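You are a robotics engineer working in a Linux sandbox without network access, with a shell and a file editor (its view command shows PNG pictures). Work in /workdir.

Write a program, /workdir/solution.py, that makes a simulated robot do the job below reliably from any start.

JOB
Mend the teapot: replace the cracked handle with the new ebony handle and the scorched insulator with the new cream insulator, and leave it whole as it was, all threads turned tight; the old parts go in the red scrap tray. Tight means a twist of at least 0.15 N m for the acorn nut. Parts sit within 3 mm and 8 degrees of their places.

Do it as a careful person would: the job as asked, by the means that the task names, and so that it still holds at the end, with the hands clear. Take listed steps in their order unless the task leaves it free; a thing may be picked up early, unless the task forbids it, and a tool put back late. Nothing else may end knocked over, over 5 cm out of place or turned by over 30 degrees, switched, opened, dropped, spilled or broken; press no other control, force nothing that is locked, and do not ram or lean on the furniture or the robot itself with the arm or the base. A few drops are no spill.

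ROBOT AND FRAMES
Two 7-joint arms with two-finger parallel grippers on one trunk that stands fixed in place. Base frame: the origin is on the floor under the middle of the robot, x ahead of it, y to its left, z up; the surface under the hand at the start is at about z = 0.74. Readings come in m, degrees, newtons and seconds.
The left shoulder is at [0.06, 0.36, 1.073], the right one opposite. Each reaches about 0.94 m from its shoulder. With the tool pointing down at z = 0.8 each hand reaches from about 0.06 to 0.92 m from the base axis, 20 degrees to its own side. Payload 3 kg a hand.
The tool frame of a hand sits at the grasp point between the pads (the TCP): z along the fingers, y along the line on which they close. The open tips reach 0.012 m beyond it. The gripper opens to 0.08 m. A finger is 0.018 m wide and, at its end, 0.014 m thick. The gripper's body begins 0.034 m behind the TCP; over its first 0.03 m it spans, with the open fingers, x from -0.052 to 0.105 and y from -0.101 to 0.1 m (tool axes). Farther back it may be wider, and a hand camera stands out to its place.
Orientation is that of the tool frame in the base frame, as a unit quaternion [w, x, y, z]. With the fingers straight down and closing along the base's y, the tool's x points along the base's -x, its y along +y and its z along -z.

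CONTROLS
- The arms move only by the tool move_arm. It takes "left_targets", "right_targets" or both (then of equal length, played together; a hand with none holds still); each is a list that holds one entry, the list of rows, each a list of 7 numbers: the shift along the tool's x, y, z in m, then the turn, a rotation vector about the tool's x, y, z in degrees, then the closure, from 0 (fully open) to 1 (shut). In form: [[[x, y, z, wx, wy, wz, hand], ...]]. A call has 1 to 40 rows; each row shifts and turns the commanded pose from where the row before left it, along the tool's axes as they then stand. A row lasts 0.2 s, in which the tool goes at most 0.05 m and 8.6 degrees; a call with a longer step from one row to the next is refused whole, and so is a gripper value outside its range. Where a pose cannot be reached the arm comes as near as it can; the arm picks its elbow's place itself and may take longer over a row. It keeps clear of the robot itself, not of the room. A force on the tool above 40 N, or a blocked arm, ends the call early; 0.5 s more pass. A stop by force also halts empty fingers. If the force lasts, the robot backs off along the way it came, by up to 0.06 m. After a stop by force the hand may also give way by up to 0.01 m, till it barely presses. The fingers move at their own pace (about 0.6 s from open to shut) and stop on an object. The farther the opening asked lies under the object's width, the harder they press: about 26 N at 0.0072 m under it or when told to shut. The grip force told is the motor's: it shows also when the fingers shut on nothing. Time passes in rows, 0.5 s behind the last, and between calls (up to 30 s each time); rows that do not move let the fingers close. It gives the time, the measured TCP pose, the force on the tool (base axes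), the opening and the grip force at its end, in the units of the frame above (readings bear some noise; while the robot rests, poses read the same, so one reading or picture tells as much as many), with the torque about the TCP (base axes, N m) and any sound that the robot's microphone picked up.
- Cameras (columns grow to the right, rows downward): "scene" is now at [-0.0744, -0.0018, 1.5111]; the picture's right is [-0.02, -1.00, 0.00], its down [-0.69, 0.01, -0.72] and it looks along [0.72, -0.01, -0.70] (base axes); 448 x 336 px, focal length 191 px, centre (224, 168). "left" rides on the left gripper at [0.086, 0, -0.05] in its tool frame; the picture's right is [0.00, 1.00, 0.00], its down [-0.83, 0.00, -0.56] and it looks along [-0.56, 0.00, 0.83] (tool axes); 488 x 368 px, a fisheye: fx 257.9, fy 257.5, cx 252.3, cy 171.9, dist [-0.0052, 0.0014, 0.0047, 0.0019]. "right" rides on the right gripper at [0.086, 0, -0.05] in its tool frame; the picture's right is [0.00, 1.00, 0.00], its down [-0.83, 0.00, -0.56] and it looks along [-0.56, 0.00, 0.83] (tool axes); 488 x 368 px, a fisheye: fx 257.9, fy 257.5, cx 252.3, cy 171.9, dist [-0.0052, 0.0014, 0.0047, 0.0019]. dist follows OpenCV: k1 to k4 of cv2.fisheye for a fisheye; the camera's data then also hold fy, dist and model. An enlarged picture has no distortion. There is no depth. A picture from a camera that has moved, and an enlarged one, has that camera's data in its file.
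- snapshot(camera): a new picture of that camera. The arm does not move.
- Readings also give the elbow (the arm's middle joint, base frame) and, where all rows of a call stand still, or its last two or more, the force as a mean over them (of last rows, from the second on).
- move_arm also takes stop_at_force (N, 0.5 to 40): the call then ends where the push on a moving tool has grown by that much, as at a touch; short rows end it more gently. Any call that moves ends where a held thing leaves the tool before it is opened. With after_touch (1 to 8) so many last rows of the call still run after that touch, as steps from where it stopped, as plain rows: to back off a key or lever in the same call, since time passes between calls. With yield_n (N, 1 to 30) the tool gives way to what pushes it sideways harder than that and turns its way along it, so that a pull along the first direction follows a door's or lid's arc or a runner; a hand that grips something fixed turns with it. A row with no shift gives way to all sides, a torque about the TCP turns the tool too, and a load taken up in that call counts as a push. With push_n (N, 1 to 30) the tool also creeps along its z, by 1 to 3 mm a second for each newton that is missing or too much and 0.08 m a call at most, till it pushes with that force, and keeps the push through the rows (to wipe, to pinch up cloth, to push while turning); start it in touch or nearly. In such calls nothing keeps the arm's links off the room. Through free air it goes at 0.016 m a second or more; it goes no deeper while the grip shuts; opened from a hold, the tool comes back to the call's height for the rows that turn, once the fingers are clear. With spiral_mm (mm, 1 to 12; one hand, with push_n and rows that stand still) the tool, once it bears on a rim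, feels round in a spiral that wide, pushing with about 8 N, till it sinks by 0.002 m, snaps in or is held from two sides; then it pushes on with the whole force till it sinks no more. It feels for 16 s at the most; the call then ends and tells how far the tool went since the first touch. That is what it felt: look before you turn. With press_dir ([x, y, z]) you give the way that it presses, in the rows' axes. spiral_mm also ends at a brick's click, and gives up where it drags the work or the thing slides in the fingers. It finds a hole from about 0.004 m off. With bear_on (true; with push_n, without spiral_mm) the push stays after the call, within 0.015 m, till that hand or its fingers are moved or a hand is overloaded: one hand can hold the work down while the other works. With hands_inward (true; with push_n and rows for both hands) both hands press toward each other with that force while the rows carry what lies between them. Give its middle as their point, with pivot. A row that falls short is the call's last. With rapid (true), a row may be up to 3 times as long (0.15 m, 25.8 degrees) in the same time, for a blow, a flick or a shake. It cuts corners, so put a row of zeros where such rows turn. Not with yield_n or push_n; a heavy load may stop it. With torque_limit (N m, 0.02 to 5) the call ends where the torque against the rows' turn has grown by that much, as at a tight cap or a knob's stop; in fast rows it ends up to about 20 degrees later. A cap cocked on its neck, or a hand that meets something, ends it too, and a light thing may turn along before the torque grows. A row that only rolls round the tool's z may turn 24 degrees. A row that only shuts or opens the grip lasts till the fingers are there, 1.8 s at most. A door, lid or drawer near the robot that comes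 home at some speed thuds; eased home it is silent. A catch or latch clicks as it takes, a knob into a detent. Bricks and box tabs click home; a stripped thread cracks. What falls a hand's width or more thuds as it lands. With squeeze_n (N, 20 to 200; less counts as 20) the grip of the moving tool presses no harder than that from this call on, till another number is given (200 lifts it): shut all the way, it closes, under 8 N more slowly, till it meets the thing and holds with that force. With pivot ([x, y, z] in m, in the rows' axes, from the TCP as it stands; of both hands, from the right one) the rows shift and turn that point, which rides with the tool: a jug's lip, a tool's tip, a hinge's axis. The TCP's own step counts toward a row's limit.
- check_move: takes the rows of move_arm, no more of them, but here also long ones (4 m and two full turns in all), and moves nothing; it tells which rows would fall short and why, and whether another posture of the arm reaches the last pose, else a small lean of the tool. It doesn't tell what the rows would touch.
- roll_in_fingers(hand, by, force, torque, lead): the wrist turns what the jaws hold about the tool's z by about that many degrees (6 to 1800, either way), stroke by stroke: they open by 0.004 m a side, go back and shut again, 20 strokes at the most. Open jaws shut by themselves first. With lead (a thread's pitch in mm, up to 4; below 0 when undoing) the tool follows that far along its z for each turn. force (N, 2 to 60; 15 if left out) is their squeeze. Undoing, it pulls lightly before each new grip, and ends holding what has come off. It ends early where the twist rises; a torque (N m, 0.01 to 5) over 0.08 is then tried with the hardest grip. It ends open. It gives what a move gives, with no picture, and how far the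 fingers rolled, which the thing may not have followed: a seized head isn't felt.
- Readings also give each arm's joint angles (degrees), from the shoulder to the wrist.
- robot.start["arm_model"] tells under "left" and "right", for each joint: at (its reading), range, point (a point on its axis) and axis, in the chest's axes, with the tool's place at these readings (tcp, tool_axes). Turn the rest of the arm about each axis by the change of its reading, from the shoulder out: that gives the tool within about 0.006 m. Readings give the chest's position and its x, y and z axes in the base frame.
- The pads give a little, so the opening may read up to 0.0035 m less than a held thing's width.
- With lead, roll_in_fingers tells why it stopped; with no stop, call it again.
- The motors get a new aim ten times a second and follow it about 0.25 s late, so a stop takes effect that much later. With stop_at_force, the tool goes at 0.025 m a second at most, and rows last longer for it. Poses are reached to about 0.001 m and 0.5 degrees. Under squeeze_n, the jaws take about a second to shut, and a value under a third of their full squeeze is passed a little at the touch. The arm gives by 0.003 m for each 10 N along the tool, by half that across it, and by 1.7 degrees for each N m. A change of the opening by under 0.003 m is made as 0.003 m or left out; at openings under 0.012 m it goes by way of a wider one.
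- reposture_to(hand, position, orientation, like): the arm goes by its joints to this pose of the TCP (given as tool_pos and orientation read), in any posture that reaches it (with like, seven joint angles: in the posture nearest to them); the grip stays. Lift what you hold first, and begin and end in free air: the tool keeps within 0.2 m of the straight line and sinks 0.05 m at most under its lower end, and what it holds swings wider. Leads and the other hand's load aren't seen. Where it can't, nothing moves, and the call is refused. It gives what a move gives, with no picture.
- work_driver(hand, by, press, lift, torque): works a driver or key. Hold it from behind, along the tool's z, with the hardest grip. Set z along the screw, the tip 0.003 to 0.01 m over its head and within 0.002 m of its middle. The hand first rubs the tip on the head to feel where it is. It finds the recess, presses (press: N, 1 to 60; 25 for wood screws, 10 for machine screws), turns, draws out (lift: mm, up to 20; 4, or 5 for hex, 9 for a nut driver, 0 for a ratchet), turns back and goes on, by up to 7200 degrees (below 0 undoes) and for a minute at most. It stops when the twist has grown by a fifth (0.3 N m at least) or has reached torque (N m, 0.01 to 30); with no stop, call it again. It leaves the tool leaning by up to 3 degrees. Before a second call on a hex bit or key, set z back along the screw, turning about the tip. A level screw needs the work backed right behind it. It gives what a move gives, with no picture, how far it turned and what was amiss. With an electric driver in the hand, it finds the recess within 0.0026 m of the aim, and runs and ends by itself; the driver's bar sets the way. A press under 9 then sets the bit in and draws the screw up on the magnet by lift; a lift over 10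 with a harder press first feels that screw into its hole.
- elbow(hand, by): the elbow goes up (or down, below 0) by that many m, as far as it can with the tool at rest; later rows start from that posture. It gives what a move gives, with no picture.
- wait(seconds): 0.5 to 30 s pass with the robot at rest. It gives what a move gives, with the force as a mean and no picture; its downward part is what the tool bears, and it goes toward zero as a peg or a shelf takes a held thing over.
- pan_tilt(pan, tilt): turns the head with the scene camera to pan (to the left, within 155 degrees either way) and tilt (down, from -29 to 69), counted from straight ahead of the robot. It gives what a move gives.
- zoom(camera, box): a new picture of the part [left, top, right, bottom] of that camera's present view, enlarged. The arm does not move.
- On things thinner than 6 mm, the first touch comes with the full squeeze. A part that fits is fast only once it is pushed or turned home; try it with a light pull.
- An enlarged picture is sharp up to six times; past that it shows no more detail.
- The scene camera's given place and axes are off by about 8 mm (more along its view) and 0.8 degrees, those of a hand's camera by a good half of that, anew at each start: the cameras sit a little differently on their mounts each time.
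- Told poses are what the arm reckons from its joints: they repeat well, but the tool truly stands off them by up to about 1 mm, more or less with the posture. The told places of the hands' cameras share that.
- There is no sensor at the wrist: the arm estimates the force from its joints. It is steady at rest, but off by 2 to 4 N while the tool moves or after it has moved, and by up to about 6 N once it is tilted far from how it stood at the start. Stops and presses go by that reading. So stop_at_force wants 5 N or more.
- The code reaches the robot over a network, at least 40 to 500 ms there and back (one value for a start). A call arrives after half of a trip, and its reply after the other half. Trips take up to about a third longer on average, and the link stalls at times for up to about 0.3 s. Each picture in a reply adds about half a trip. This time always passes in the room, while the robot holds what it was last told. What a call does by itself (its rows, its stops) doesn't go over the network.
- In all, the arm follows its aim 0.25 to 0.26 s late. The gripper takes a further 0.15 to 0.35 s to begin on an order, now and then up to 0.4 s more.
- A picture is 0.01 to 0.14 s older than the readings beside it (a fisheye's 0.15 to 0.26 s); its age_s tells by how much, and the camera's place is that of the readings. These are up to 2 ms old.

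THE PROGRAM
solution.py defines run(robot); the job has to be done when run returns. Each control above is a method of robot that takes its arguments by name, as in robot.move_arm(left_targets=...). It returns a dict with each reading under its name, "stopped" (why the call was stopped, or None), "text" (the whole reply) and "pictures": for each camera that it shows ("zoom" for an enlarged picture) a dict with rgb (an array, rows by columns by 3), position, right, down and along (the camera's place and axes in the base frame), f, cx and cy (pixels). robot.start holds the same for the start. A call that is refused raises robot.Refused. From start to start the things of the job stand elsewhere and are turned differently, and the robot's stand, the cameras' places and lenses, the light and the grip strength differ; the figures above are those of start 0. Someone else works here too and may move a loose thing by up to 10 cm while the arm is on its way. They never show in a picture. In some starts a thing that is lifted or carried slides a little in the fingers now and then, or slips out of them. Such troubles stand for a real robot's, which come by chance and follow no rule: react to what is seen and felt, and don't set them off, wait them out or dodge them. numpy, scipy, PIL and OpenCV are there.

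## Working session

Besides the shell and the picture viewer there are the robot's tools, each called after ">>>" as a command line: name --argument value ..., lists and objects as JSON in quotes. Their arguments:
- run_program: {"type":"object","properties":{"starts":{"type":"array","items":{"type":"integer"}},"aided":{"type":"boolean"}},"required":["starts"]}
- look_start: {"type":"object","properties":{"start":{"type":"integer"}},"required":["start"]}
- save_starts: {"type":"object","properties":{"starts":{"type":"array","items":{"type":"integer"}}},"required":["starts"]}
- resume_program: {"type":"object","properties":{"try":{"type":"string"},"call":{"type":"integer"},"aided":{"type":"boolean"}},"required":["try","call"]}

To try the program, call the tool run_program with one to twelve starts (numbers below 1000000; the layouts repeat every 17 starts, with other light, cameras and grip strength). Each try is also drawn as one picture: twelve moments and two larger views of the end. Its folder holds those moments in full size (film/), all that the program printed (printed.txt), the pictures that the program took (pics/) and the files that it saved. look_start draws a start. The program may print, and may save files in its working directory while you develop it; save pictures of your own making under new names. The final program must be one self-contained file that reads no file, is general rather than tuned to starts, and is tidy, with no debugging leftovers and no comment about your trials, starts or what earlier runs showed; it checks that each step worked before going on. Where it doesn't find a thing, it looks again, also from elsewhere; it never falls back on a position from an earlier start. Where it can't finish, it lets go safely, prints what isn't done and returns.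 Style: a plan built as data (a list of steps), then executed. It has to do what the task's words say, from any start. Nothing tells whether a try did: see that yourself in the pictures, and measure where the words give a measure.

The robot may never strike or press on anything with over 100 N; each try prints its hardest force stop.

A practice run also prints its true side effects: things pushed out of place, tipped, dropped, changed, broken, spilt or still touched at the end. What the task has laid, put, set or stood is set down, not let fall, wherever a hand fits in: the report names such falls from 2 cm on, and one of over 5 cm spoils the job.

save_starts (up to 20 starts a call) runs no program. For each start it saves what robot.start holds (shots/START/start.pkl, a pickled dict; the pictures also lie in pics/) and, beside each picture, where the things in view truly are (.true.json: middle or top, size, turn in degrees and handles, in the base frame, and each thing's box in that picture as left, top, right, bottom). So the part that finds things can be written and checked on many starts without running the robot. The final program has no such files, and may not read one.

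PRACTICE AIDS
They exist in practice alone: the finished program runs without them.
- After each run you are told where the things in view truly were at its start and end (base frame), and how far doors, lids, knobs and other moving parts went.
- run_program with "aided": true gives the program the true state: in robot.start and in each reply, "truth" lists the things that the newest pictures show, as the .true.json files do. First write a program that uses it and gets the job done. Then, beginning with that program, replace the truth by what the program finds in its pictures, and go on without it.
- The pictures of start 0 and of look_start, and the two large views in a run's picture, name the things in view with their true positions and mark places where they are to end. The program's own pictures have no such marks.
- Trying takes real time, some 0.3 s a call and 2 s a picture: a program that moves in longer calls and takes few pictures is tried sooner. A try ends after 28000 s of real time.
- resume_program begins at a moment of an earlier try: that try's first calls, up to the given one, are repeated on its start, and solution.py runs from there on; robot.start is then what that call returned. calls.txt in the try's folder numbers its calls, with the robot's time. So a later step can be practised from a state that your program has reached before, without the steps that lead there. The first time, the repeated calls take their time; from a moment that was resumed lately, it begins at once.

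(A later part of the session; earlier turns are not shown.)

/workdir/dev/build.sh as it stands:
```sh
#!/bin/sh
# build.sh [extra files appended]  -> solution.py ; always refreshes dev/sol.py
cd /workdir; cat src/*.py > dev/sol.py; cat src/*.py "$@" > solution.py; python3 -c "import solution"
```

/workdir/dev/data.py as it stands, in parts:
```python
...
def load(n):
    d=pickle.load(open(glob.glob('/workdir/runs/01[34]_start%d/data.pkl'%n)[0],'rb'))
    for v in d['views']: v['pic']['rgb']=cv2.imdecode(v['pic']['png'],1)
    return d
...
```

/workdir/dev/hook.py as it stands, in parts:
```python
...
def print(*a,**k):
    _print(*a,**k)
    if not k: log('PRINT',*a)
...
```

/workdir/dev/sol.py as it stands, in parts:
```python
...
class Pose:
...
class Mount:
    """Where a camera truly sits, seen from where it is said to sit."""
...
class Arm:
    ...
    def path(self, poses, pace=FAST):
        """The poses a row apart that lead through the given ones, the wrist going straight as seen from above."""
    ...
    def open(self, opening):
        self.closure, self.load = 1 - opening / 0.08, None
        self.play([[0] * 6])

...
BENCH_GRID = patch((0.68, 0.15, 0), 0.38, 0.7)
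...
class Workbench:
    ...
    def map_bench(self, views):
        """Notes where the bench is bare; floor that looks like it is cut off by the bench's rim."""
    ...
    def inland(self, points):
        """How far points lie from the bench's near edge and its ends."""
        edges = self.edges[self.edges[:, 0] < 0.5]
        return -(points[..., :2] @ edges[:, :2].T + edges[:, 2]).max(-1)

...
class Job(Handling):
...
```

```bash
cd /workdir && dev/build.sh; L=runs/048_start311/log.txt; n=$(grep -n "===== 14" $L | cut -d: -f1); tail -n +$n $L | grep -v "SPOT teapot.*False\|travel/cross_to\|travel/arrive\|park/cross_to" | sed 's/ Tz.*e[01]\.[0-9]*//' | cut -c1-175 | head -130
```

```text
276   531 ===== 14 fit the ebony handle
277   536   R cross_to/go [ 410.5 -578.6 1119.5] y0 o55.9 F [-0.1 -1.  -0.3]
278   543 REPOSTURE right [1.9, -29.8, -29.6, 137.0, -15.0, 70.0, -19.1]
279   546   L cross_to/go [455.7 362.1 989.3] y0 o44.5 F [ 1.6  1.  -1.5]
280   547   L arrive/go [454.4 361.9 990.2] y1 o44.5 F [ 1.3  0.9 -1. ]
281   547 SPOT ebony handle [48] [493.8 362.2 740. ] yaw 29.8
281   547 BEST_GRIP left awk 3 [30.  0.] sq True
282   549   L cross_to/go [493.5 362.3 989.9] y30 o44.5 F [ 0.2  0.4 -1. ]
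283   553   L arrive/go [494.4 361.1 799.5] y30 o44.5 F [1.5 0.8 0.9]
284   553 FIT take [49] [493.2 363.1 740. ] yaw 29.7 q0.90
284   553    T ebony 494,363,748 -150/0
285   555   L grasp/go [493.9 363.4 772.4] y29 o44.5 F [ 0.2  1.  -0.5]
286   556   L grasp/go [493.2 363.1 754.5] y30 o44.5 F [0.6 0.7 0.3]
287   558   L grasp/shut [493.2 363.1 754.6] y30 o21.5 F [0.9 1.  0.2]
288   559   L take/go [492.8 363.  774.2] y30 o21.5 F [ 0.3  1.6 -1.3]
289   564   L carry/go [564.9 218.2 948.5] y16 o0.0 F [ 1.4 -0.3 -0.7] STOP stopped in row 23 (left hand): the held thing left the tool; the commanded pose is now the measured
289   564 PRINT fit the ebony handle: the ebony handle has left the fingers
289   564 TROUBLE
290   564    T cream 641,98,873 42/0; cream 657,13,873 -79/0; ebony 571,155,754 168/60; acorn 641,269,751 8/0; acorn 524,-131,751 -74/0; crack 666,-141,752 -93/0; scorc 623,-1
291   564    T cream 641,98,873 42/0; cream 657,13,873 -79/0; ebony 571,155,754 168/60; acorn 641,269,751 8/0; acorn 524,-131,751 -74/0; crack 666,-141,752 -93/0; scorc 623,-1
292   566   L back_off/open [565.  218.1 948.6] y16 o40.0 F [ 0.9 -0.1 -0.6]
293   566   L back_off/go [565.1 216.9 948.6] y16 o40.0 F [ 1.3 -0.3 -0.4]
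294   568   L cross_to/go [526.3 230.  990.2] y-16 o40.0 F [ 0.8  1.  -0.6]
295   570   L arrive/go [526.3 228.5 989.8] y-16 o40.0 F [ 0.2  1.3 -0.7]
296   570 SPOT ebony handle [50] [574.1 153.  740. ] yaw 167.3
297   573   L cross_to/go [574.6 153.  990.2] y58 o40.0 F [0.4 0.3 1.3]
298   574   L arrive/go [573.7 153.5 979.6] y58 o40.0 F [ 1.2 -1.   0. ]
300   578   L cross_to/go [574.8 152.8 990.5] y-32 o40.0 F [1.  0.7 0.3]
301   579   L arrive/go [573.7 153.5 980.2] y-32 o40.0 F [2.1 0.8 0.2]
303   582   L cross_to/go [574.8 152.9 989.5] y-122 o40.0 F [0.7 0.9 0.8]
304   584   L arrive/go [573.  152.5 980.1] y-121 o40.0 F [0.9 0.8 0.4]
306   587   L cross_to/go [574.9 152.9 989.9] y153 o40.0 F [1.3 0.4 0.3]
307   588   L arrive/go [573.5 153.  979.7] y153 o40.0 F [1.2 1.  0.1]
308   588 INSPECT True ebony handle [51, 52, 53, 54] [571.1 155.9 740. ] yaw 167.3 tilt 0
308   588    T cream 641,98,873 42/0; cream 657,13,873 -79/0; ebony 571,155,754 168/60; acorn 641,269,751 8/0; acorn 524,-131,751 -74/0; crack 666,-141,752 -93/0; scorc 623,-1
308   588 BEST_GRIP left awk 19 [-13.  10.] sq True
309   594   L cross_to/go [551.7 160.1 990.8] y-13 o44.0 F [ 0.2  0.5 -0.2]
310   599   L arrive/go [552.3 160.7 800.1] y-13 o44.0 F [ 1.2  2.4 -0.1]
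311   599 FIT take [55] [573.  155.1 740. ] yaw -12.4 q0.63
311   599    T ebony 571,155,754 168/60
312   600   L grasp/go [553.1 159.2 774.1] y-12 o44.0 F [0.4 2.6 0.4]
313   601   L grasp/go [553.  159.1 754.8] y-12 o44.0 F [1.2 0.9 0. ]
314   603   L grasp/shut [553.5 159.3 754.9] y-12 o15.9 F [1.5 1.  0.1]
315   604   L grasp/shut [553.5 159.3 754.9] y-12 o15.9 F [1.7 1.3 0.2]
315   604 PRINT fit the ebony handle: the left fingers shut on 16 mm, not on 22 mm
315   604 TROUBLE
316   604    T cream 639,96,873 43/0; cream 658,11,873 -78/0; ebony 571,155,751 168/90; acorn 641,269,751 8/0; acorn 524,-131,751 -74/0; crack 666,-141,752 -93/0; scorc 623,-1
317   604    T cream 639,96,873 43/0; cream 658,11,873 -78/0; ebony 571,155,751 168/90; acorn 641,269,751 8/0; acorn 524,-131,751 -74/0; crack 666,-141,752 -93/0; scorc 623,-1
318   606   L back_off/open [553.5 159.3 754.9] y-12 o40.0 F [1.5 1.1 0.2]
319   610   L back_off/go [553.7 159.4 947.9] y-12 o40.0 F [0.8 1.1 0.3]
320   612   L cross_to/go [649.4  56.2 990.6] y52 o56.0 F [ 0.3  0.6 -0.4]
321   614   L arrive/go [648.9  55.2 949.2] y51 o56.0 F [1.  0.5 0.4]
323   618   L arrive/go [648.1  56.  949.3] y-29 o56.0 F [1.4 0.7 0.6]
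324   618 FIT sight_pot [56, 57] [648.8  53.2 739.6] yaw 102.9 q0.32
324   618    T cream 639,96,873 43/0; cream 658,11,873 -78/0
324   618 FIT sight_pot [56, 57] [649.   53.5 739.5] yaw 102.9 q0.60
324   618    T cream 639,96,873 43/0; cream 658,11,873 -78/0
324   618 FIT gap_under [56, 57] [648.2  53.5 869.3] yaw 103.1 q0.11
324   618    T cream 639,96,873 43/0; cream 658,11,873 -78/0
324   618 GAP_UNDER None
325   620   L cross_to/go [532.6 171.3 989. ] y-22 o56.0 F [ 0.4  0.6 -1. ]
326   621   L arrive/go [534.9 169.2 990.3] y-22 o56.0 F [ 0.3  0.3 -0.6]
327   621 SPOT ebony handle [58] [571.6 154.  740. ] yaw 167.0
328   625   L cross_to/go [571.4 154.5 990.6] y58 o56.0 F [ 0.7 -0.1 -0.7]
329   626   L arrive/go [571.4 154.6 980. ] y58 o56.0 F [ 1.5  1.4 -0.4]
331   629   L cross_to/go [572.4 153.6 989.9] y-32 o56.0 F [ 1.2  0.7 -0.5]
332   631   L arrive/go [571.7 153.7 980.4] y-32 o56.0 F [ 1.6  1.1 -0.2]
334   634   L cross_to/go [571.5 154.  990. ] y-122 o56.0 F [ 1.   1.4 -0.5]
335   635   L arrive/go [571.6 154.  979.6] y-122 o56.0 F [0.6 2.4 0.3]
337   639   L cross_to/go [571.5 153.6 990.4] y153 o56.0 F [0.4 1.2 0.5]
338   640   L arrive/go [571.4 154.5 980.4] y153 o56.0 F [0.  1.  0.2]
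339   640 INSPECT True ebony handle [59, 60, 61, 62] [571.5 155.1 740. ] yaw 167.2 tilt 90
339   640    T cream 639,96,873 43/0; cream 658,11,873 -78/0; ebony 571,155,751 168/90; acorn 641,269,751 8/0; acorn 524,-131,751 -74/0; crack 666,-141,752 -93/0; scorc 623,-1
339   640 BEST_GRIP left awk 236 [-13.   0.] sq False
340   646   L cross_to/go [527.8 164.5 989.2] y-12 o44.0 F [0.1 0.7 0.1]
341   650   L arrive/go [528.3 165.2 799. ] y-13 o44.0 F [ 0.5  2.1 -0.7]
342   652   L grasp/go [527.2 165.2 772.1] y-13 o44.0 F [ 1.1  2.1 -0.3]
343   653   L grasp/go [528.3 164.8 754.7] y-13 o44.0 F [1.4 2.  0.7]
344   655   L grasp/shut [528.3 164.9 754.8] y-13 o15.9 F [1.1 2.  0.8]
345   656   L take/go [528.6 165.2 774.8] y-13 o15.9 F [ 0.1  0.6 -0.5]
346   662   L carry/go [656.4 453.8 795.2] y-85 o15.9 F [ 0.7  0.  -0.7]
347   663   L arrive/go [656.7 454.  768.9] y-86 o15.9 F [ 1.2  0.7 -0.5]
348   666   L lower/go [656.2 454.  754.9] y-85 o15.9 F [1.4 0.4 3. ]
349   667   L set_down/open [656.1 453.8 754.9] y-85 o34.0 F [ 0.4  0.2 -0.5]
350   669   L set_down/go [655.9 453.7 792.9] y-85 o34.0 F [0.9 0.2 0.1]
351   673   L cross_to/go [619.7 407.6 989.8] y5 o34.0 F [ 0.2  1.5 -0.3]
352   674   L arrive/go [620.2 406.3 989.7] y4 o34.0 F [ 0.2  1.6 -0.1]
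353   674 SPOT ebony handle [63] [660.1 409.6 740. ] yaw 94.7
354   678   L cross_to/go [659.9 408.8 990. ] y85 o34.0 F [ 0.3  1.1 -0.4]
355   679   L arrive/go [660.  409.9 980.2] y85 o34.0 F [0.7 1.  0.1]
357   683   L cross_to/go [660.2 409.9 989.9] y-6 o34.0 F [1.  2.1 0.5]
358   684   L arrive/go [660.3 410.  980.3] y-5 o34.0 F [0.6 2.  0.5]
360   688   L cross_to/go [659.8 409.7 989.3] y-95 o34.0 F [1.1 0.  0.6]
361   689   L arrive/go [660.  409.1 980.4] y-95 o34.0 F [0.5 0.8 0.2]
363   692   L cross_to/go [660.  409.8 990. ] y180 o34.0 F [0.8 1.1 0.3]
364   693   L arrive/go [660.4 410.2 980.5] y180 o34.0 F [0.6 1.7 0.4]
365   693 INSPECT True ebony handle [64, 65, 66, 67] [659.9 409.7 740. ] yaw 94.7 tilt 90
365   693    T cream 616,78,873 63/0; cream 663,5,873 -58/0; ebony 660,410,751 95/90; acorn 641,269,751 8/0; acorn 524,-131,751 -74/0; crack 666,-141,752 -93/0; scorc 623,-170
365   693 BEST_GRIP left awk 225 [95.  0.] sq False
366   702   L cross_to/go [660.6 410.2 989.3] y95 o44.0 F [1.8 1.3 0.5]
367   706   L arrive/go [660.7 409.2 799.5] y95 o44.0 F [0.7 0.2 0.7]
368   708   L grasp/go [659.5 410.5 771.7] y94 o44.0 F [1.2 0.4 0.5]
369   709   L grasp/go [660.6 409.2 755.1] y95 o44.0 F [0.9 0.9 0.6]
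370   711   L grasp/shut [660.4 409.4 754.9] y95 o15.9 F [0.7 0.9 1.1]
371   712   L take/go [660.2 409.3 774.6] y95 o15.9 F [ 1.   1.6 -1. ]
372   718   L carry/go [660.3 410.2 795.2] y-85 o15.9 F [ 1.7  0.9 -1.1]
373   720   L arrive/go [660.3 410.4 769. ] y-86 o15.9 F [ 0.3  0.3 -0.6]
374   722   L lower/go [660.5 409.9 754.7] y-85 o15.9 F [ 1.6  0.4 -0.8] STOP stopped in row 9 (left hand): the force on the tool changed by as much as was asked; the commande
375   724   L set_down/open [659.6 409.7 754.7] y-85 o34.0 F [ 1.7  0.3 -0.7]
376   725   L set_down/go [659.3 410.2 794.6] y-85 o34.0 F [ 1.6  1.1 -1.2]
377   729   L cross_to/go [620.4 406.3 989.8] y5 o34.0 F [ 1.6  0.9 -0.7]
378   730   L arrive/go [620.4 406.3 989.8] y5 o34.0 F [ 1.3  1.5 -0.8]
379   730 SPOT ebony handle [68] [659.3 407.8 740. ] yaw 94.2
380   734   L cross_to/go [660.  407.8 990.5] y85 o34.0 F [0. 2. 0.]
381   735   L arrive/go [659.  408.4 979.8] y84 o34.0 F [0.4 1.6 1.6]
383   739   L cross_to/go [659.5 407.7 990.2] y-6 o34.0 F [ 2.1  1.3 -0.4]
384   740   L arrive/go [658.7 407.6 979.7] y-5 o34.0 F [ 0.9  1.3 -0.1]
386   743   L cross_to/go [659.7 408.  989.5] y-96 o34.0 F [ 1.5 -0.1  1. ]
387   745   L arrive/go [659.1 407.5 980. ] y-95 o34.0 F [1.2 0.2 0.5]
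389   748   L cross_to/go [659.6 407.9 989.8] y179 o34.0 F [ 1.2  0.4 -1.4]
390   749   L arrive/go [659.  407.7 980.7] y180 o34.0 F [ 1.  -0.2 -0.9]
391   749 INSPECT True ebony handle [69, 70, 71, 72] [659.3 408.3 740. ] yaw 94.3 tilt 90
391   749    T cream 616,78,873 63/0; cream 663,5,873 -58/0; ebony 660,408,751 -85/90; acorn 641,269,751 8/0; acorn 524,-131,751 -74/0; crack 666,-141,752 -93/0; scorc 623,-17
391   749 BEST_GRIP left awk 225 [94.  0.] sq False
392   758   L cross_to/go [659.5 408.5 989.5] y94 o44.0 F [1.  0.7 0.5]
393   762   L arrive/go [658.6 408.9 799.3] y94 o44.0 F [ 0.8  1.6 -0.2]
394   763   L grasp/go [659.4 407.7 774.4] y94 o44.1 F [0.4 2.2 3.4]
395   764   L grasp/go [659.7 407.2 774.2] y94 o43.9 F [1.4 1.  0.9] STOP stopped in row 3 (left hand): the force on the tool changed by as much as was asked; the commanded po
395   764 PRINT fit the ebony handle: the fingers met something on their way to the ebony handle
395   764 TROUBLE
```

```bash
cd /workdir && L=runs/048_start311/log.txt; awk '$1>=389 && $1<=395' $L | grep " L " | sed 's/ o[0-9.]* F/ F/' | cut -c1-150; awk '$1>=396' $L | grep -v "   T \|cross_to/go\|arrive/go\|SPOT ebony" | sed 's/ Tz.*e[01]\.[0-9]*//' | cut -c1-135 | awk '/SPOT teapot.*False/{n++; if(n>2)next} !/SPOT teapot/{n=0} {print}' | head -75
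```

```text
389   748   L cross_to/go [659.6 407.9 989.8] y179 F [ 1.2  0.4 -1.4] Tz -0.06 q-72,51,83,109,-54,73,-151 e1.26
390   749   L arrive/go [659.  407.7 980.7] y180 F [ 1.  -0.2 -0.9] Tz -0.04 q-71,51,82,109,-54,72,-150 e1.26
392   758   L cross_to/go [659.5 408.5 989.5] y94 F [1.  0.7 0.5] Tz -0.12 q-43,18,41,112,-14,54,99 e1.35
393   762   L arrive/go [658.6 408.9 799.3] y94 F [ 0.8  1.6 -0.2] Tz -0.07 q-34,38,29,113,-31,36,110 e1.28
394   763   L grasp/go [659.4 407.7 774.4] y94 F [0.4 2.2 3.4] Tz -0.06 q-28,40,23,113,-28,32,108 e1.27
395   764   L grasp/go [659.7 407.2 774.2] y94 F [1.4 1.  0.9] Tz -0.15 q-28,40,23,113,-28,32,108 e1.27 STOP stopped in row 3 (left hand): the force o
398   768   L back_off/go [659.  407.9 949.3] y94 o44.0 F [ 0.6  0.5 -0.4]
413   791 INSPECT True ebony handle [74, 75, 76, 77] [621.5 455.5 740. ] yaw 93.6 tilt 90
413   791 BEST_GRIP left awk 224 [94.  0.] sq False
416   806   L lower/go [602.8 454.2 774.2] y93 o44.0 F [2.1 0.7 0.8] STOP stopped in row 8 (left hand): the force on the tool changed b
417   810   L tip_over/go [632.6 455.7 793.6] y94 o44.0 F [1.6 1.7 0.4]
432   834 INSPECT True ebony handle [79, 80, 81, 82] [632.1 456.2 740. ] yaw 93.4 tilt 0
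432   834 BEST_GRIP left awk 4 [93.  0.] sq True
435   847 FIT take [83] [631.8 456.1 740. ] yaw 93.6 q0.97
436   848   L grasp/go [631.4 457.  772.6] y94 o44.0 F [ 1.9  0.4 -0.2]
437   849   L grasp/go [632.2 455.8 755.3] y94 o44.0 F [ 1.5  0.8 -0.3]
438   851   L grasp/shut [632.2 456.  755.3] y94 o21.5 F [ 1.6  0.9 -0.4]
439   852   L take/go [632.6 456.2 774.4] y94 o21.5 F [ 1.7 -0.2 -1.5]
440   860   L carry/go [648.6  54.9 950.2] y18 o21.5 F [ 0.9  1.  -0.1]
444   864 FIT sight_pot [84, 85] [638.2  40.4 739.9] yaw 99.8 q0.31
447   867 SPOT teapot [86] False
457   881 SPOT teapot [91] False
537   999 PRINT fit the ebony handle: the teapot is not to be seen
537   999 TROUBLE
540  1008   L carry/go [723.  248.9 795.4] y-9 o20.9 F [ 1.   1.4 -0.5]
542  1012   L lower/go [720.2 250.7 765. ] y-10 o20.9 F [ 1.   1.4 -0.3] STOP stopped in row 5 (left hand): the force on the tool chang
543  1013   L lower/go [720.4 250.7 765. ] y-10 o20.9 F [0.6 1.2 0.1] STOP stopped in row 3 (left hand): the force on the tool changed 
544  1014   L lower/go [720.5 250.5 765.1] y-9 o20.9 F [0.7 1.1 0.2] STOP stopped in row 3 (left hand): the force on the tool changed b
545  1015   L set_down/open [720.5 251.5 764.9] y-9 o33.9 F [ 0.6  1.1 -0.1]
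546  1017   L set_down/go [719.9 249.8 804.9] y-9 o33.9 F [ 1.   1.3 -1. ]
561  1038 INSPECT True ebony handle [117, 118, 119, 120] [720.5 251.3 740. ] yaw 170.3 tilt 0
561  1038 BEST_GRIP left awk 3 [-10.   0.] sq True
564  1049 FIT take [121] [720.4 251.8 740. ] yaw -9.6 q0.85
565  1050   L grasp/go [720.1 251.8 772.5] y-10 o43.9 F [0.1 0.3 0.2]
566  1051   L grasp/go [720.6 251.5 754. ] y-10 o43.9 F [ 1.2  0.5 -0.1]
567  1053   L grasp/shut [720.7 251.6 754.1] y-10 o21.5 F [ 1.4  0.4 -0.3]
568  1054   L take/go [721.4 252.7 774. ] y-10 o21.5 F [ 0.2  1.3 -1.5]
569  1055   L carry/go [720.8 252.1 816.1] y-10 o0.0 F [ 0.5 -0.9 -1.1] STOP stopped in row 4 (left hand): the held thing left the tool
569  1055 PRINT fit the ebony handle: the ebony handle has left the fingers
569  1055 TROUBLE
572  1057   L back_off/open [720.8 252.5 816. ] y-10 o40.0 F [ 0.6 -0.4  0.1]
573  1060   L back_off/go [720.7 251.  949.4] y-10 o40.0 F [ 0.9  0.5 -1.9]
588  1081 INSPECT True ebony handle [123, 124, 125, 126] [720.9 252.3 740. ] yaw 169.0 tilt 0
588  1081 BEST_GRIP left awk 3 [-11.   0.] sq True
591  1092 FIT take [127] [720.8 253.  740. ] yaw -10.9 q0.87
592  1093   L grasp/go [721.2 253.  773. ] y-11 o44.0 F [1.1 0.6 0.4]
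593  1094   L grasp/go [720.5 253.1 755. ] y-11 o44.0 F [1.3 0.7 0.9]
594  1096   L grasp/shut [720.8 253.3 754.5] y-11 o21.5 F [1.5 0.7 0.8]
595  1097   L take/go [720.7 253.4 774.9] y-11 o21.5 F [ 1.5  0.4 -0.3]
596  1103   L carry/go [648.2  55.  949.2] y18 o21.5 F [ 1.   1.3 -0.4]
600  1107 FIT sight_pot [128, 129] [638.   40.5 739.8] yaw 96.5 q0.31
603  1110 SPOT teapot [130] False
613  1124 SPOT teapot [135] False
693  1239 PRINT fit the ebony handle: the teapot is not to be seen
693  1239 TROUBLE
696  1249   L carry/go [718.5 251.3 792. ] y-9 o20.9 F [1.6 0.9 0.2]
698  1252   L lower/go [720.2 249.7 762.9] y-9 o20.9 F [0.9 0.8 0.5] STOP stopped in row 6 (left hand): the force on the tool changed b
699  1253   L lower/go [720.5 250.1 762.7] y-9 o20.9 F [1.3 0.3 0.5] STOP stopped in row 3 (left hand): the force on the tool changed b
700  1254   L lower/go [720.3 250.4 762.6] y-9 o20.9 F [1.2 0.7 0.4] STOP stopped in row 3 (left hand): the force on the tool changed b
701  1256   L set_down/open [720.3 250.3 762.6] y-9 o33.9 F [1.3 0.5 0.6]
702  1257   L set_down/go [720.  250.9 802. ] y-9 o33.9 F [ 1.3  0.7 -0.3]
717  1279 INSPECT True ebony handle [161, 162, 163, 164] [720.9 250.  740. ] yaw 170.2 tilt 0
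717  1279 BEST_GRIP left awk 3 [-10.   0.] sq True
720  1289 FIT take [165] [720.6 250.7 740. ] yaw -9.6 q0.88
721  1291   L grasp/go [720.6 250.4 773. ] y-10 o43.9 F [0.7 0.7 0.7]
722  1292   L grasp/go [720.2 251.2 754. ] y-10 o43.9 F [0.8 0.  0.3]
723  1294   L grasp/shut [720.4 251.5 754.1] y-10 o21.5 F [0.9 0.4 0.5]
724  1295   L take/go [720.2 251.1 773.8] y-10 o21.5 F [ 1.4 -0.1 -0.7]
725  1301   L carry/go [650.4  54.7 950.5] y18 o21.5 F [1.7 1.2 0.4]
729  1305 FIT sight_pot [166, 167] [637.9  40.5 739.3] yaw 97.1 q0.29
732  1308 SPOT teapot [168] False
742  1322 SPOT teapot [173] False
822  1444 PRINT fit the ebony handle: the teapot is not to be seen
822  1444 PRINT FAILED 14 fit the ebony handle
822  1444 PRINT wall 1882 cpu 64
```

```bash
cd /workdir && cat src/20_vision.py
```

```text
# ---------------------------------------------------------------- pictures

def camera_pose(picture):
    axes = np.array([picture["right"], picture["down"], picture["along"]], float).T
    return Pose(np.array(picture["position"], float), Rotation.from_matrix(axes).as_matrix())


def sample(image, pixels):
    pixels = np.clip(pixels, -1e4, 1e4).astype(np.float32)
    return cv2.remap(image, pixels[..., 0], pixels[..., 1], cv2.INTER_LINEAR, borderMode=cv2.BORDER_REPLICATE)


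def ramp(value, none, full):
    return np.clip((value - none) / (full - none), 0, 1)


COLOURS = {
    "bench": lambda light, red: ramp(red, 0.14, 0.08),
    "silver": lambda light, red: ramp(red, 0.05, 0.11) * ramp(red, 0.45, 0.35) * ramp(light, -0.8, -0.4),
    "pale": lambda light, red: ramp(red, 0.05, 0.11) * ramp(red, 0.32, 0.27) * ramp(light, -0.4, -0.05),
    "not pale": lambda light, red: ramp(red, 0.14, 0.08) + ramp(red, 0.27, 0.32),
    "cream": lambda light, red: ramp(red, -0.04, 0.0) * ramp(red, 0.36, 0.28) * ramp(light, 0.15, 0.35),
    "dark": lambda light, red: ramp(red, 0.06, 0.12) * ramp(red, 0.6, 0.5) * ramp(light, 0.25, -0.1),
    "black": lambda light, red: ramp(red, 0.06, 0.12) * ramp(red, 0.28, 0.24) * ramp(light, 0.35, 0.05),
    "brown": lambda light, red: ramp(red, 0.22, 0.26) * ramp(red, 0.5, 0.4) * ramp(light, 0.45, 0.2),
    "burnt": lambda light, red: ramp(red, 0.34, 0.42) * ramp(red, 0.7, 0.6),
    "red": lambda light, red: ramp(red, 0.5, 0.7),
    "ground": lambda light, red: ramp(red, 0.14, 0.08) + ramp(red, 0.58, 0.68),
    "not ground": lambda light, red: ramp(red, 0.05, 0.11) * ramp(red, 0.68, 0.58),
    "not red": lambda light, red: ramp(red, 0.7, 0.5),
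}


@dataclass
class Mount:
    """Where a camera truly sits, seen from where it is said to sit."""
    error: Pose = field(default_factory=lambda: Pose(ORIGIN))
    doubt: float = 0.012


class View:
    """An undistorted picture as brightness and redness, both counted from those of the green bench."""

    def __init__(self, picture, mount, told=None, blockers=()):
        self.told, self.mount, self.blockers = told or camera_pose(picture), mount, list(blockers)
        self.f, self.centre = picture["f"], np.array([picture["cx"], picture["cy"]]) - 0.5
        rgb = cv2.GaussianBlur(np.asarray(picture["rgb"], np.float32), (0, 0), 0.8) + 8
        self.size = np.array(rgb.shape[1::-1])
        light, red = np.log(rgb.mean(2)), np.log(rgb[..., 0] / rgb[..., 1])
        bench = red < np.percentile(red[::4, ::4], 15) + 0.05
        self.light, self.red = light - np.median(light[bench]), red - np.median(red[bench])
        self.shades = np.dstack([2 * np.exp(self.light / 2), 2 * np.minimum(self.red, 0.6)]).astype(np.float32)

    @property
    def camera(self):
        return self.told @ self.mount.error

    def pixels(self, points):
        seen = self.camera.inverse()(points)
        return seen[..., :2] / np.maximum(seen[..., 2:], 1e-3) * self.f + self.centre

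    def holds(self, pixels, margin=0):
        return ((pixels >= margin) & (pixels <= self.size - 1 - margin)).all(-1)

    def showing(self, colour, points, without=()):
        """How well, from 0 to 1, each point shows that colour; 0 where one of the pieces `without` is in the way."""
        image = COLOURS[colour](self.light, self.red).astype(np.float32)
        for piece in [*self.blockers, *without]:
            if self.camera.inverse()(piece.points)[:, 2].max() > 0.01:
                cv2.fillConvexPoly(image, cv2.convexHull(self.pixels(piece.points).round().astype(np.int32)), 0)
        pixels = self.pixels(points)
        return sample(image, pixels) * self.holds(pixels)

    def shows(self, kind, pose):
        """Whether the colour of such a thing is seen at that pose."""
        colour, points = kind.probes[0]
        return self.showing(colour, pose(points / 1000)[None]).mean() > 0.4


class Outline:
    """The visible outline of a shape in a view, and how strong the picture's edges are across it."""

    def __init__(self, view, shape, pose, reach):
        traced = [self.trace(view, piece, pose) for piece in shape]
        owner = np.concatenate([np.full(len(points), k) for k, (points, _) in enumerate(traced)])
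        points, normals = (np.concatenate(column) for column in zip(*traced))
        eye = view.camera.p
        seen = view.holds(view.pixels(pose(points)), 3)
        for k, piece in enumerate(shape):
            seen &= (piece.trust > 0) & (owner == k) | (owner != k) & ~piece.hides(points, pose.inverse()(eye), -0.0002)
        for piece in view.blockers:
            seen &= ~piece.hides(pose(points), eye, 0.0005)
        self.view, self.points, self.normals, self.owner = view, points[seen], normals[seen], owner[seen]
        self.trust = np.array([piece.trust for piece in shape])[self.owner]
        self.pixels, self.reach = view.pixels(pose(self.points)), int(reach)
        if len(self.points) < 8:
            raise Trouble("the thing is out of sight")
        across = self.pixels[:, None] + np.arange(-self.reach - 1, self.reach + 2)[:, None] * self.normals[:, None]
        along = self.normals[:, None, ::-1] * [1, -1]
        profile = sum(sample(view.shades, across + k * along) for k in (-1, 0, 1)) / 3
        step = profile[:, 2:] - profile[:, :-2]
        tone = np.array([piece.tone for piece in shape])[self.owner]
        step[..., 0] *= np.where(step[..., 0] * tone[:, None] > 0, 0.2, 1)
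        self.strength = np.linalg.norm(step, axis=2)

    @staticmethod
    def trace(view, piece, pose):
        pixels = view.pixels(pose(piece.points))
        ring = cv2.convexHull(pixels.astype(np.float32), returnPoints=False).ravel()
        ring = np.append(ring, ring[0])
        sides = np.diff(pixels[ring], axis=0)
        lengths = np.linalg.norm(sides, axis=1) + 1e-9
        run = np.append(0, np.cumsum(lengths))
        stops = np.linspace(0, run[-1], int(np.clip(run[-1] / 3, 12, 300)), endpoint=False)
        points = np.array([np.interp(stops, run, column) for column in piece.points[ring].T]).T
        return points, (sides[:, ::-1] * [1, -1] / lengths[:, None])[np.searchsorted(run, stops, "right") - 1]

    def slopes(self, pose):
        """How far the outline moves outward, in pixels, as the thing and the camera are nudged."""
        relative = self.view.camera.inverse() @ pose
        seen = relative(self.points)
        pull = np.c_[self.normals, -(self.normals * seen[:, :2]).sum(1) / seen[:, 2]] * self.view.f / seen[:, 2:]
        own = pull @ relative.R
        return np.hstack([own, np.cross(self.points, own), -pull, np.cross(pull, seen)])

    def ridges(self):
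        """The edges across the outline, each with a clearness from 0 to 1."""
        crest = self.strength >= cv2.dilate(self.strength, np.ones((1, 5), np.uint8))
        crest[:, [0, -1]] = False
        return crest * self.strength ** 2 / (self.strength ** 2 + 0.15 ** 2)

    def nearest_edges(self):
        """For each point, how far outward its edge lies, and how clear that is."""
        ridges, rows = self.ridges(), np.arange(len(self.points))
        best = np.clip((ridges * np.hanning(2 * self.reach + 1)).argmax(1), 1, 2 * self.reach - 1)
        before, top, after = (self.strength[rows, best + k] for k in (-1, 0, 1))
        between = np.clip((after - before) / np.maximum(4 * top - 2 * before - 2 * after, 1e-6), -0.5, 0.5)
        return best - self.reach + between, ridges[rows, best]


def snap(views, shape, pose, spread):
    """The pose, among many within `spread` of the given one, whose outline lies on the most edges."""
    spread = np.array(spread, float)
    draws = np.random.default_rng(0).uniform(-1, 1, (1500, 6)) * (np.arange(1500) > 0)[:, None]
    for _ in range(3):
        scores = 0
        for view in views:
            reach = np.abs(Outline(view, shape, pose, 1).slopes(pose)[:, :6] * spread).sum(1)
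            outline = Outline(view, shape, pose, min(reach.max(), 80) + 3)
            width, ridges = max(1.0, reach.mean() / 10), outline.ridges()
            spans = np.arange(-int(2 * width), int(2 * width) + 1)
            near = np.max([np.roll(ridges, k, 1) * np.exp(-0.5 * (k / width) ** 2) for k in spans], axis=0)
            shifts = np.rint(outline.slopes(pose)[:, :6] @ (draws * spread).T).astype(int) + outline.reach
            scores = scores + np.take_along_axis(near, np.clip(shifts, 0, 2 * outline.reach), 1).sum(0)
        pose, spread = pose.nudged(draws[scores.argmax()] * spread), spread / 3
        if width == 1.0:
            break
    return pose


def refine(views, shape, pose, spread, mount_spread=np.zeros(6), seeds=None):
    """Fits the outline to the edges of all views; gives the pose and the share of the outline that is borne out."""
    spread, total, mount = np.r_[spread, mount_spread], np.zeros(12), views[0].mount
    for reach in (6, 4, 3):
        outlines = [Outline(view, shape, seed, reach) for view, seed in zip(views, seeds or [pose] * len(views))]
        offsets, clear = (np.concatenate(column) for column in zip(*(o.nearest_edges() for o in outlines)))
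        trust = np.concatenate([o.trust for o in outlines])
        for slack in (50, 5, 2, 1) if seeds else (reach / 2, 1, 1):
            moved = [((o.view.pixels(pose(o.points)) - o.pixels) * o.normals).sum(1) for o in outlines]
            misses = offsets - np.concatenate(moved)
            weights = trust ** 2 * clear / (1 + (misses / slack) ** 2)
            slopes = np.vstack([o.slopes(pose) for o in outlines]) * spread
            step = np.linalg.solve(slopes.T * weights @ slopes + 9 * np.eye(12), slopes.T * weights @ misses - 9 * total)
            total += step
            pose, mount.error = pose.nudged((step * spread)[:6]), mount.error.nudged((step * spread)[6:])
        seeds = None
    return pose, float(np.average((clear > 0.3) & (np.abs(misses) < 1.5), weights=trust))


def settle(views, shape, pose, spread):
    """Finds a thing that is within `spread` of the given pose."""
    return refine(views, shape, snap(views, shape, pose, spread), spread)


CELL = 0.0025


def patch(middle, half_x, half_y):
    """A grid of points on the bench; x grows with the column and y with the row."""
    xs, ys = np.meshgrid(np.arange(-half_x, half_x, CELL), np.arange(-half_y, half_y, CELL))
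    return np.dstack([xs, ys, 0 * xs]) + at_height(middle, BENCH)


def guesses(views, kind, grid, without):
    """Upright poses on the grid that show the colours of the probes, with how well they do, the best first."""
    charts = [np.max([view.showing(colour, grid + points[0, 2] / 1000 * UP, without) for view in views], axis=0)
              for colour, points in kind.probes]
    half = int(max(np.linalg.norm(points[:, :2], axis=1).max() for _, points in kind.probes) / 1000 / CELL) + 1
    peaks = []
    for yaw in np.arange(0, max(kind.period, 1), 6):
        score = 1.0
        for chart, (_, points) in zip(charts, kind.probes):
            cells = np.rint(Pose.upright((0, 0, 0), yaw)(points) / 1000 / CELL).astype(int) + half
            stencil = np.zeros((2 * half + 1, 2 * half + 1), np.float32)
            np.add.at(stencil, (cells[:, 1], cells[:, 0]), 1 / len(cells))
            score = score * cv2.filter2D(chart, -1, stencil, borderType=cv2.BORDER_CONSTANT)
        score = np.maximum(cv2.GaussianBlur(score, (0, 0), 0.4 + half / 40), 0) ** (2 / len(charts))
        for _ in range(3):
            _, top, _, cell = cv2.minMaxLoc(score)
            peaks.append((top, Pose.upright(grid[cell[::-1]], yaw)))
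            cv2.circle(score, cell, half, 0, -1)
    kept = []
    for top, pose in sorted(peaks, key=lambda peak: -peak[0]):
        if top > 0.4 and all(flat(pose.p - other.p) > 0.015 or abs(wrap(pose.yaw - other.yaw)) > 15 for _, other in kept):
            kept.append((top, pose))
    return kept[:6]


def gleam(views, guess, without):
    """Where near the guess a spot of a nut's size stands out from mat, tray or wooden rim, and how cleanly (0 to 1)."""
    spots = guess.p + block(np.arange(-10, 10.1, 0.5), np.arange(-10, 10.1, 0.5), [13]) / 1000
    rings = [spots[:, None] + turned(block(radii, [0], [0])[:, :2], 24) / 1000 for radii in ((5, 8, 9.5), (14, 16))]

    def contrast(colour):
        core, halo = (np.mean([view.showing(colour, ring, without) for view in views], axis=(0, 2)) for ring in rings)
        return core * (1 - halo)

    score = max(contrast("not ground"), contrast("pale"), key=np.max)
    return Pose(at_height(spots[score >= 0.93 * score.max()].mean(0), guess.p[2])), score.max()


def best_lie(views, kind, guess, tilts):
    """Pose, share and tilt of the way of lying near the guess whose outline fits best."""
    fits = []
    for tilt in (0, *tilts):
        shape, any_way = placed(kind.shape, kind.lying(tilt)), tilt and not kind.period
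        spread = [0.007, 0.007, views[0].mount.doubt, 0, 0, 0.2 if any_way else 0.1 * bool(kind.period)]
        for yaw in range(0, 180, 20) if any_way else [0]:
            fits.append((*settle(views, shape, guess @ Pose.upright(ORIGIN, yaw), spread), tilt))
    return max(fits, key=lambda fit: fit[1])


def spot(views, kind, grid, without=(), fallen=False):
    """Where on the grid a thing of that kind is, going by colours and outline; None if it is not seen."""
    best, merit = None, 0.0
    for score, guess in guesses(views, kind, grid, without):
        view = min(views, key=lambda v: np.abs(v.pixels(guess.p) / v.size - 0.5).max())
        least = 0.65 if kind is NUT else max(0.35, 0.25 / score) if fallen else max(0.55, 0.42 / score)
        with suppress(Trouble):
            pose, share, *_ = gleam([view], guess, without) if kind is NUT else best_lie([view], kind, guess, kind.tilts * fallen)
            if share > least and score ** 2 * share > merit:
                best, merit = pose, score ** 2 * share
    return best


BALL = unit(np.random.default_rng(0).normal(size=(9000, 3)))


def fluting(view, poses):
    """For each of some poses of a nut on one spot, how well (-1 to 1) the streaks on it run along its flutes."""
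    middle = np.mean([pose(0.01 * UP) for pose in poses], axis=0)
    sight, light = view.camera.p - middle, view.shades[..., 0]
    normals = BALL[BALL @ unit(unit(sight) + UP) > 0.7]
    points = middle + NUT.width / 2 * normals
    pixels, fine = view.pixels(points), light - cv2.GaussianBlur(light, (0, 0), 0.001 * view.f / np.linalg.norm(sight))
    slopes = unit(sample(np.dstack(np.gradient(fine)[::-1]), pixels[None])[0], 0.02)

    def change(ways):
        return np.sum((slopes * unit(view.pixels(points + 1e-4 * ways) - pixels)).sum(1) ** 2)

    rounds = [np.cross(pose.R[:, 2], normals) for pose in poses]
    across, along = np.array([(change(ways), change(np.cross(normals, ways))) for ways in rounds]).T
    return (across - along) / (across + along)


def nut_lie(views, guess):
    """Pose and tilt of a nut. It mirrors the bench, so its foot and its flutes tell more than its outline."""
    poses = [Pose.upright(guess.p, yaw) for yaw in range(0, 360, 5)]
    streaks = np.mean([fluting(view, [each @ NUT.lying(60) for each in poses]) for view in views], axis=0)
    along = poses[streaks.argmax()]
    if streaks.max() > 0.28:
        tilt, seeds, otherwise = ON_SIDE, (along, along @ Pose.upright(ORIGIN, 180)), (along, ON_SHOULDER)
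    else:
        tilt, seeds, otherwise = ON_DOME, poses[::6], (guess, 0)
    fits = [settle(views, placed(NUT_FOOT, NUT.lying(tilt)), seed, [0.003, 0.004, 0.002, 0, 0, 0.26]) for seed in seeds]
    pose, share = max(fits, key=lambda fit: fit[1])
    return (pose, tilt) if share > 0.42 else otherwise


def lie_of(views, kind, guess, others):
    """Pose and tilt of a fallen thing; no pose if the views that are open to the spot do not bear it out."""
    middle = guess([[0, 0, 0.01]])
    views = [view for view in views if view.holds(view.pixels(middle), 20)[0]
             and not any(piece.hides(middle, view.camera.p, 0.005)[0] for piece in [*others, *view.blockers])]
    if not views:
        return None, 0
    if kind is NUT:
        pose, share = gleam(views, guess, others)
        return nut_lie(views, pose) if share > 0.7 else (None, 0)
    pose, share, tilt = best_lie(views, kind, guess, kind.tilts)
    return (pose, tilt) if share > 0.45 and np.mean([view.shows(kind, pose) for view in views]) > 0.6 else (None, 0)
```

```bash
cd /workdir && ls runs/047_start300/pics | sed -n 100,103p; python - <<'E'
import json,glob,numpy as np
F=sorted(glob.glob('runs/047_start300/pics/*_zoom.json'),key=lambda f:int(f.split('/')[-1].split('_')[0]))
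Z=[l.split() for l in open('runs/047_start300/calls.txt')]
zc=[(z[0],z[1]) for z in Z if z[-1]=='zoom']
print(len(F),len(zc),[z[0] for z in Z if z[-1].startswith('repost')])
out=[]
for f,(c,t) in zip(F,zc):
    j=json.load(open(f)); p=np.array(j['position']); a=np.array(j['along']); yaw=np.arctan2(a[1],a[0]); tcp=p+.086*np.array([np.cos(yaw),np.sin(yaw),0])-[0,0,.05]
    if 180<int(c)<470: out.append('%s/c%s:%s'%(f.split('/')[-1].split('_')[0],c,'head' if p[2]>1.3 else '%d,%d,%d y%d'%(*tcp*1e3,np.degrees(yaw))))
print(' | '.join(out))
E
```

```text
296_zoom.png
307_zoom.json
307_zoom.png
312_zoom.json
133 133 ['120']
227/c189:661,-247,989 y10 | 230/c192:601,25,948 y-36 | 232/c194:602,24,948 y43 | 245/c206:601,24,947 y-36 | 247/c208:602,24,948 y43 | 251/c211:662,-247,989 y10 | 254/c214:595,-60,988 y29 | 258/c218:head | 259/c219:head | 260/c220:head | 263/c223:702,617,989 y21 | 266/c226:744,667,979 y103 | 269/c229:744,667,979 y14 | 273/c232:744,668,979 y-75 | 276/c235:743,667,980 y-160 | 284/c242:743,666,989 y24 | 287/c245:729,699,980 y106 | 290/c248:729,699,980 y17 | 293/c251:728,699,978 y-73 | 296/c254:729,699,980 y-158 | 307/c264:661,-246,987 y10 | 312/c268:729,698,990 y26 | 315/c271:744,667,980 y104 | 318/c274:744,667,980 y13 | 321/c277:744,666,979 y-75 | 324/c280:744,666,980 y-160 | 332/c287:744,666,989 y24 | 335/c290:742,671,980 y104 | 338/c293:742,671,979 y14 | 341/c296:742,671,979 y-75 | 345/c299:741,670,980 y-159 | 352/c306:744,666,989 y23 | 356/c309:728,700,979 y106 | 359/c312:728,699,979 y16 | 362/c315:728,699,979 y-73 | 365/c318:728,700,979 y-157 | 376/c328:661,-246,988 y10 | 380/c332:729,697,989 y26 | 383/c335:744,667,979 y104 | 386/c338:744,666,980 y13 | 389/c341:743,667,979 y-75 | 393/c344:744,667,979 y-160 | 397/c348:head | 398/c349:head | 399/c350:head |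 402/c353:702,618,989 y22 | 404/c355:703,617,989 y21 | 408/c359:749,-63,989 y23 | 411/c362:751,-67,979 y-56 | 414/c365:750,-66,979 y33 | 417/c368:750,-67,980 y122 | 420/c371:751,-67,979 y-152 | 436/c386:522,-278,989 y9 | 439/c389:562,-270,979 y-69 | 443/c392:562,-271,979 y19 | 446/c395:561,-270,979 y110 | 449/c398:562,-271,979 y-164 | 463/c412:520,-278,989 y10 | 467/c415:561,-270,980 y-69 | 470/c418:560,-272,979 y20 | 473/c421:560,-270,979 y110 | 476/c424:561,-271,979 y-164 | 490/c438:523,-277,990 y10 | 494/c441:560,-270,979 y-69 | 497/c444:559,-270,978 y19 | 500/c447:561,-270,979 y110 | 503/c450:561,-270,979 y-164 | 518/c464:521,-276,990 y10 | 521/c467:562,-269,979 y-68
```

>>> save_starts --starts '[300]'

```text
shots/300: start.pkl, pics/000_scene.true.json, pics/000_right.true.json, pics/000_left.true.json
```

```bash
cd /workdir && python - <<'E'
import cv2,numpy as np
a=[cv2.resize(cv2.imread('runs/047_start300/pics/%d_zoom.png'%n),(300,300)) for n in(254,263,266)]
cv2.imwrite('/tmp/v.png',np.hstack(a))
E
head -c 900 dev/t_123.py
```

```text
import sys,glob,json; sys.path.insert(0,'/workdir/dev')
from sol import *
np.set_printoptions(suppress=True,precision=2)
N=np.array([.717,-.362,.751])
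def pic(f):
    j=json.load(open(f)); j['rgb']=cv2.imread(f[:-4]+'png')[...,::-1]; return j
if __name__=='__main__':
    out=[]
    for f in sorted(glob.glob('/workdir/runs/038_start123/pics/*_zoom.json'),key=lambda f:int(f.split('/')[-1].split('_')[0])):
        j=json.load(open(f)); s=camera_pose(j).inverse()(N); px=s[:2]/s[2]*j['f']+[j['cx'],j['cy']]
        n=int(f.split('/')[-1].split('_')[0])
        if n>430 and s[2]>0 and (px>10).all() and (px<478).all(): out.append((n,int(px[0]),int(px[1]),int(.012*j['f']/s[2])))
    print(len(out),out[:16])
```

View /tmp/v.png

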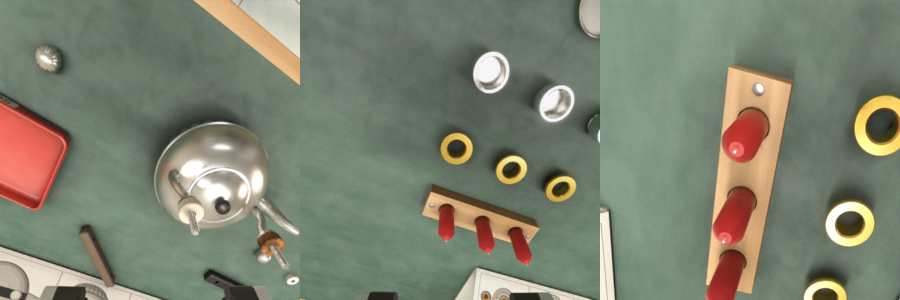

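```bash
cd /workdir && cat > dev/states.py <<'E'
import sys,pickle,glob; sys.path.insert(0,'/workdir/dev')
from sol import *
np.set_printoptions(suppress=True,precision=3,linewidth=200)
def dec(v,job):
    if isinstance(v,tuple) and isinstance(v[0],str): return Pose(*v[1:]) if v[0]=='P' else Mount(dec(v[1],job),v[2]) if v[0]=='M' else job.things[v[1]]
    if isinstance(v,dict): return {k:dec(x,job) for k,x in v.items()}
    return v
class R0: start=pickle.load(open('/workdir/shots/0/start.pkl','rb'))
def job_of(f):
    S=pickle.load(open(f,'rb')); job=Job(R0); job.__dict__.update(dec(S['job'],job))
    for k,a in S['arms'].items(): a.pop('lens'); job.arms[k].__dict__.update(dec(a,job))
    for k,a in S['things'].items(): job.things[k].__dict__.update(dec(a,job))
    job.map_bench([]); return job
def latest(step=8):
    D={}
    for f in sorted(glob.glob('/workdir/runs/*/state%02d.pkl'%step)): D[int(f.split('start')[1].split('/')[0])%17]=f
    return dict(sorted(D.items()))
E
cat > /tmp/t.py <<'E'
import sys; sys.path.insert(0,'/workdir/dev')
from states import *
ims=[]
for n,f in latest().items():
    try: j=job_of(f)
    except Exception as e: print(n,f,repr(e)[:60]); continue
    im=np.dstack([j.bare*0+(j.inland(BENCH_GRID)<0.01)*90,j.bare*160,j.bare*0]).astype(np.uint8)
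    im=cv2.resize(np.ascontiguousarray(im.transpose(1,0,2)[::-1,::-1]),(280,152),interpolation=cv2.INTER_AREA); cv2.putText(im,str(n),(3,14),0,.5,(255,255,255)); ims.append(im)
ims+=[ims[0]*0]*(-len(ims)%4)
cv2.imwrite('/tmp/v.png',np.vstack([np.hstack(ims[i:i+4]) for i in range(0,len(ims),4)]))
E
python /tmp/t.py
```

```text
0 /workdir/runs/017_start0/state08.pkl KeyError('POT')
1 /workdir/runs/019_start1/state08.pkl KeyError('POT')
```

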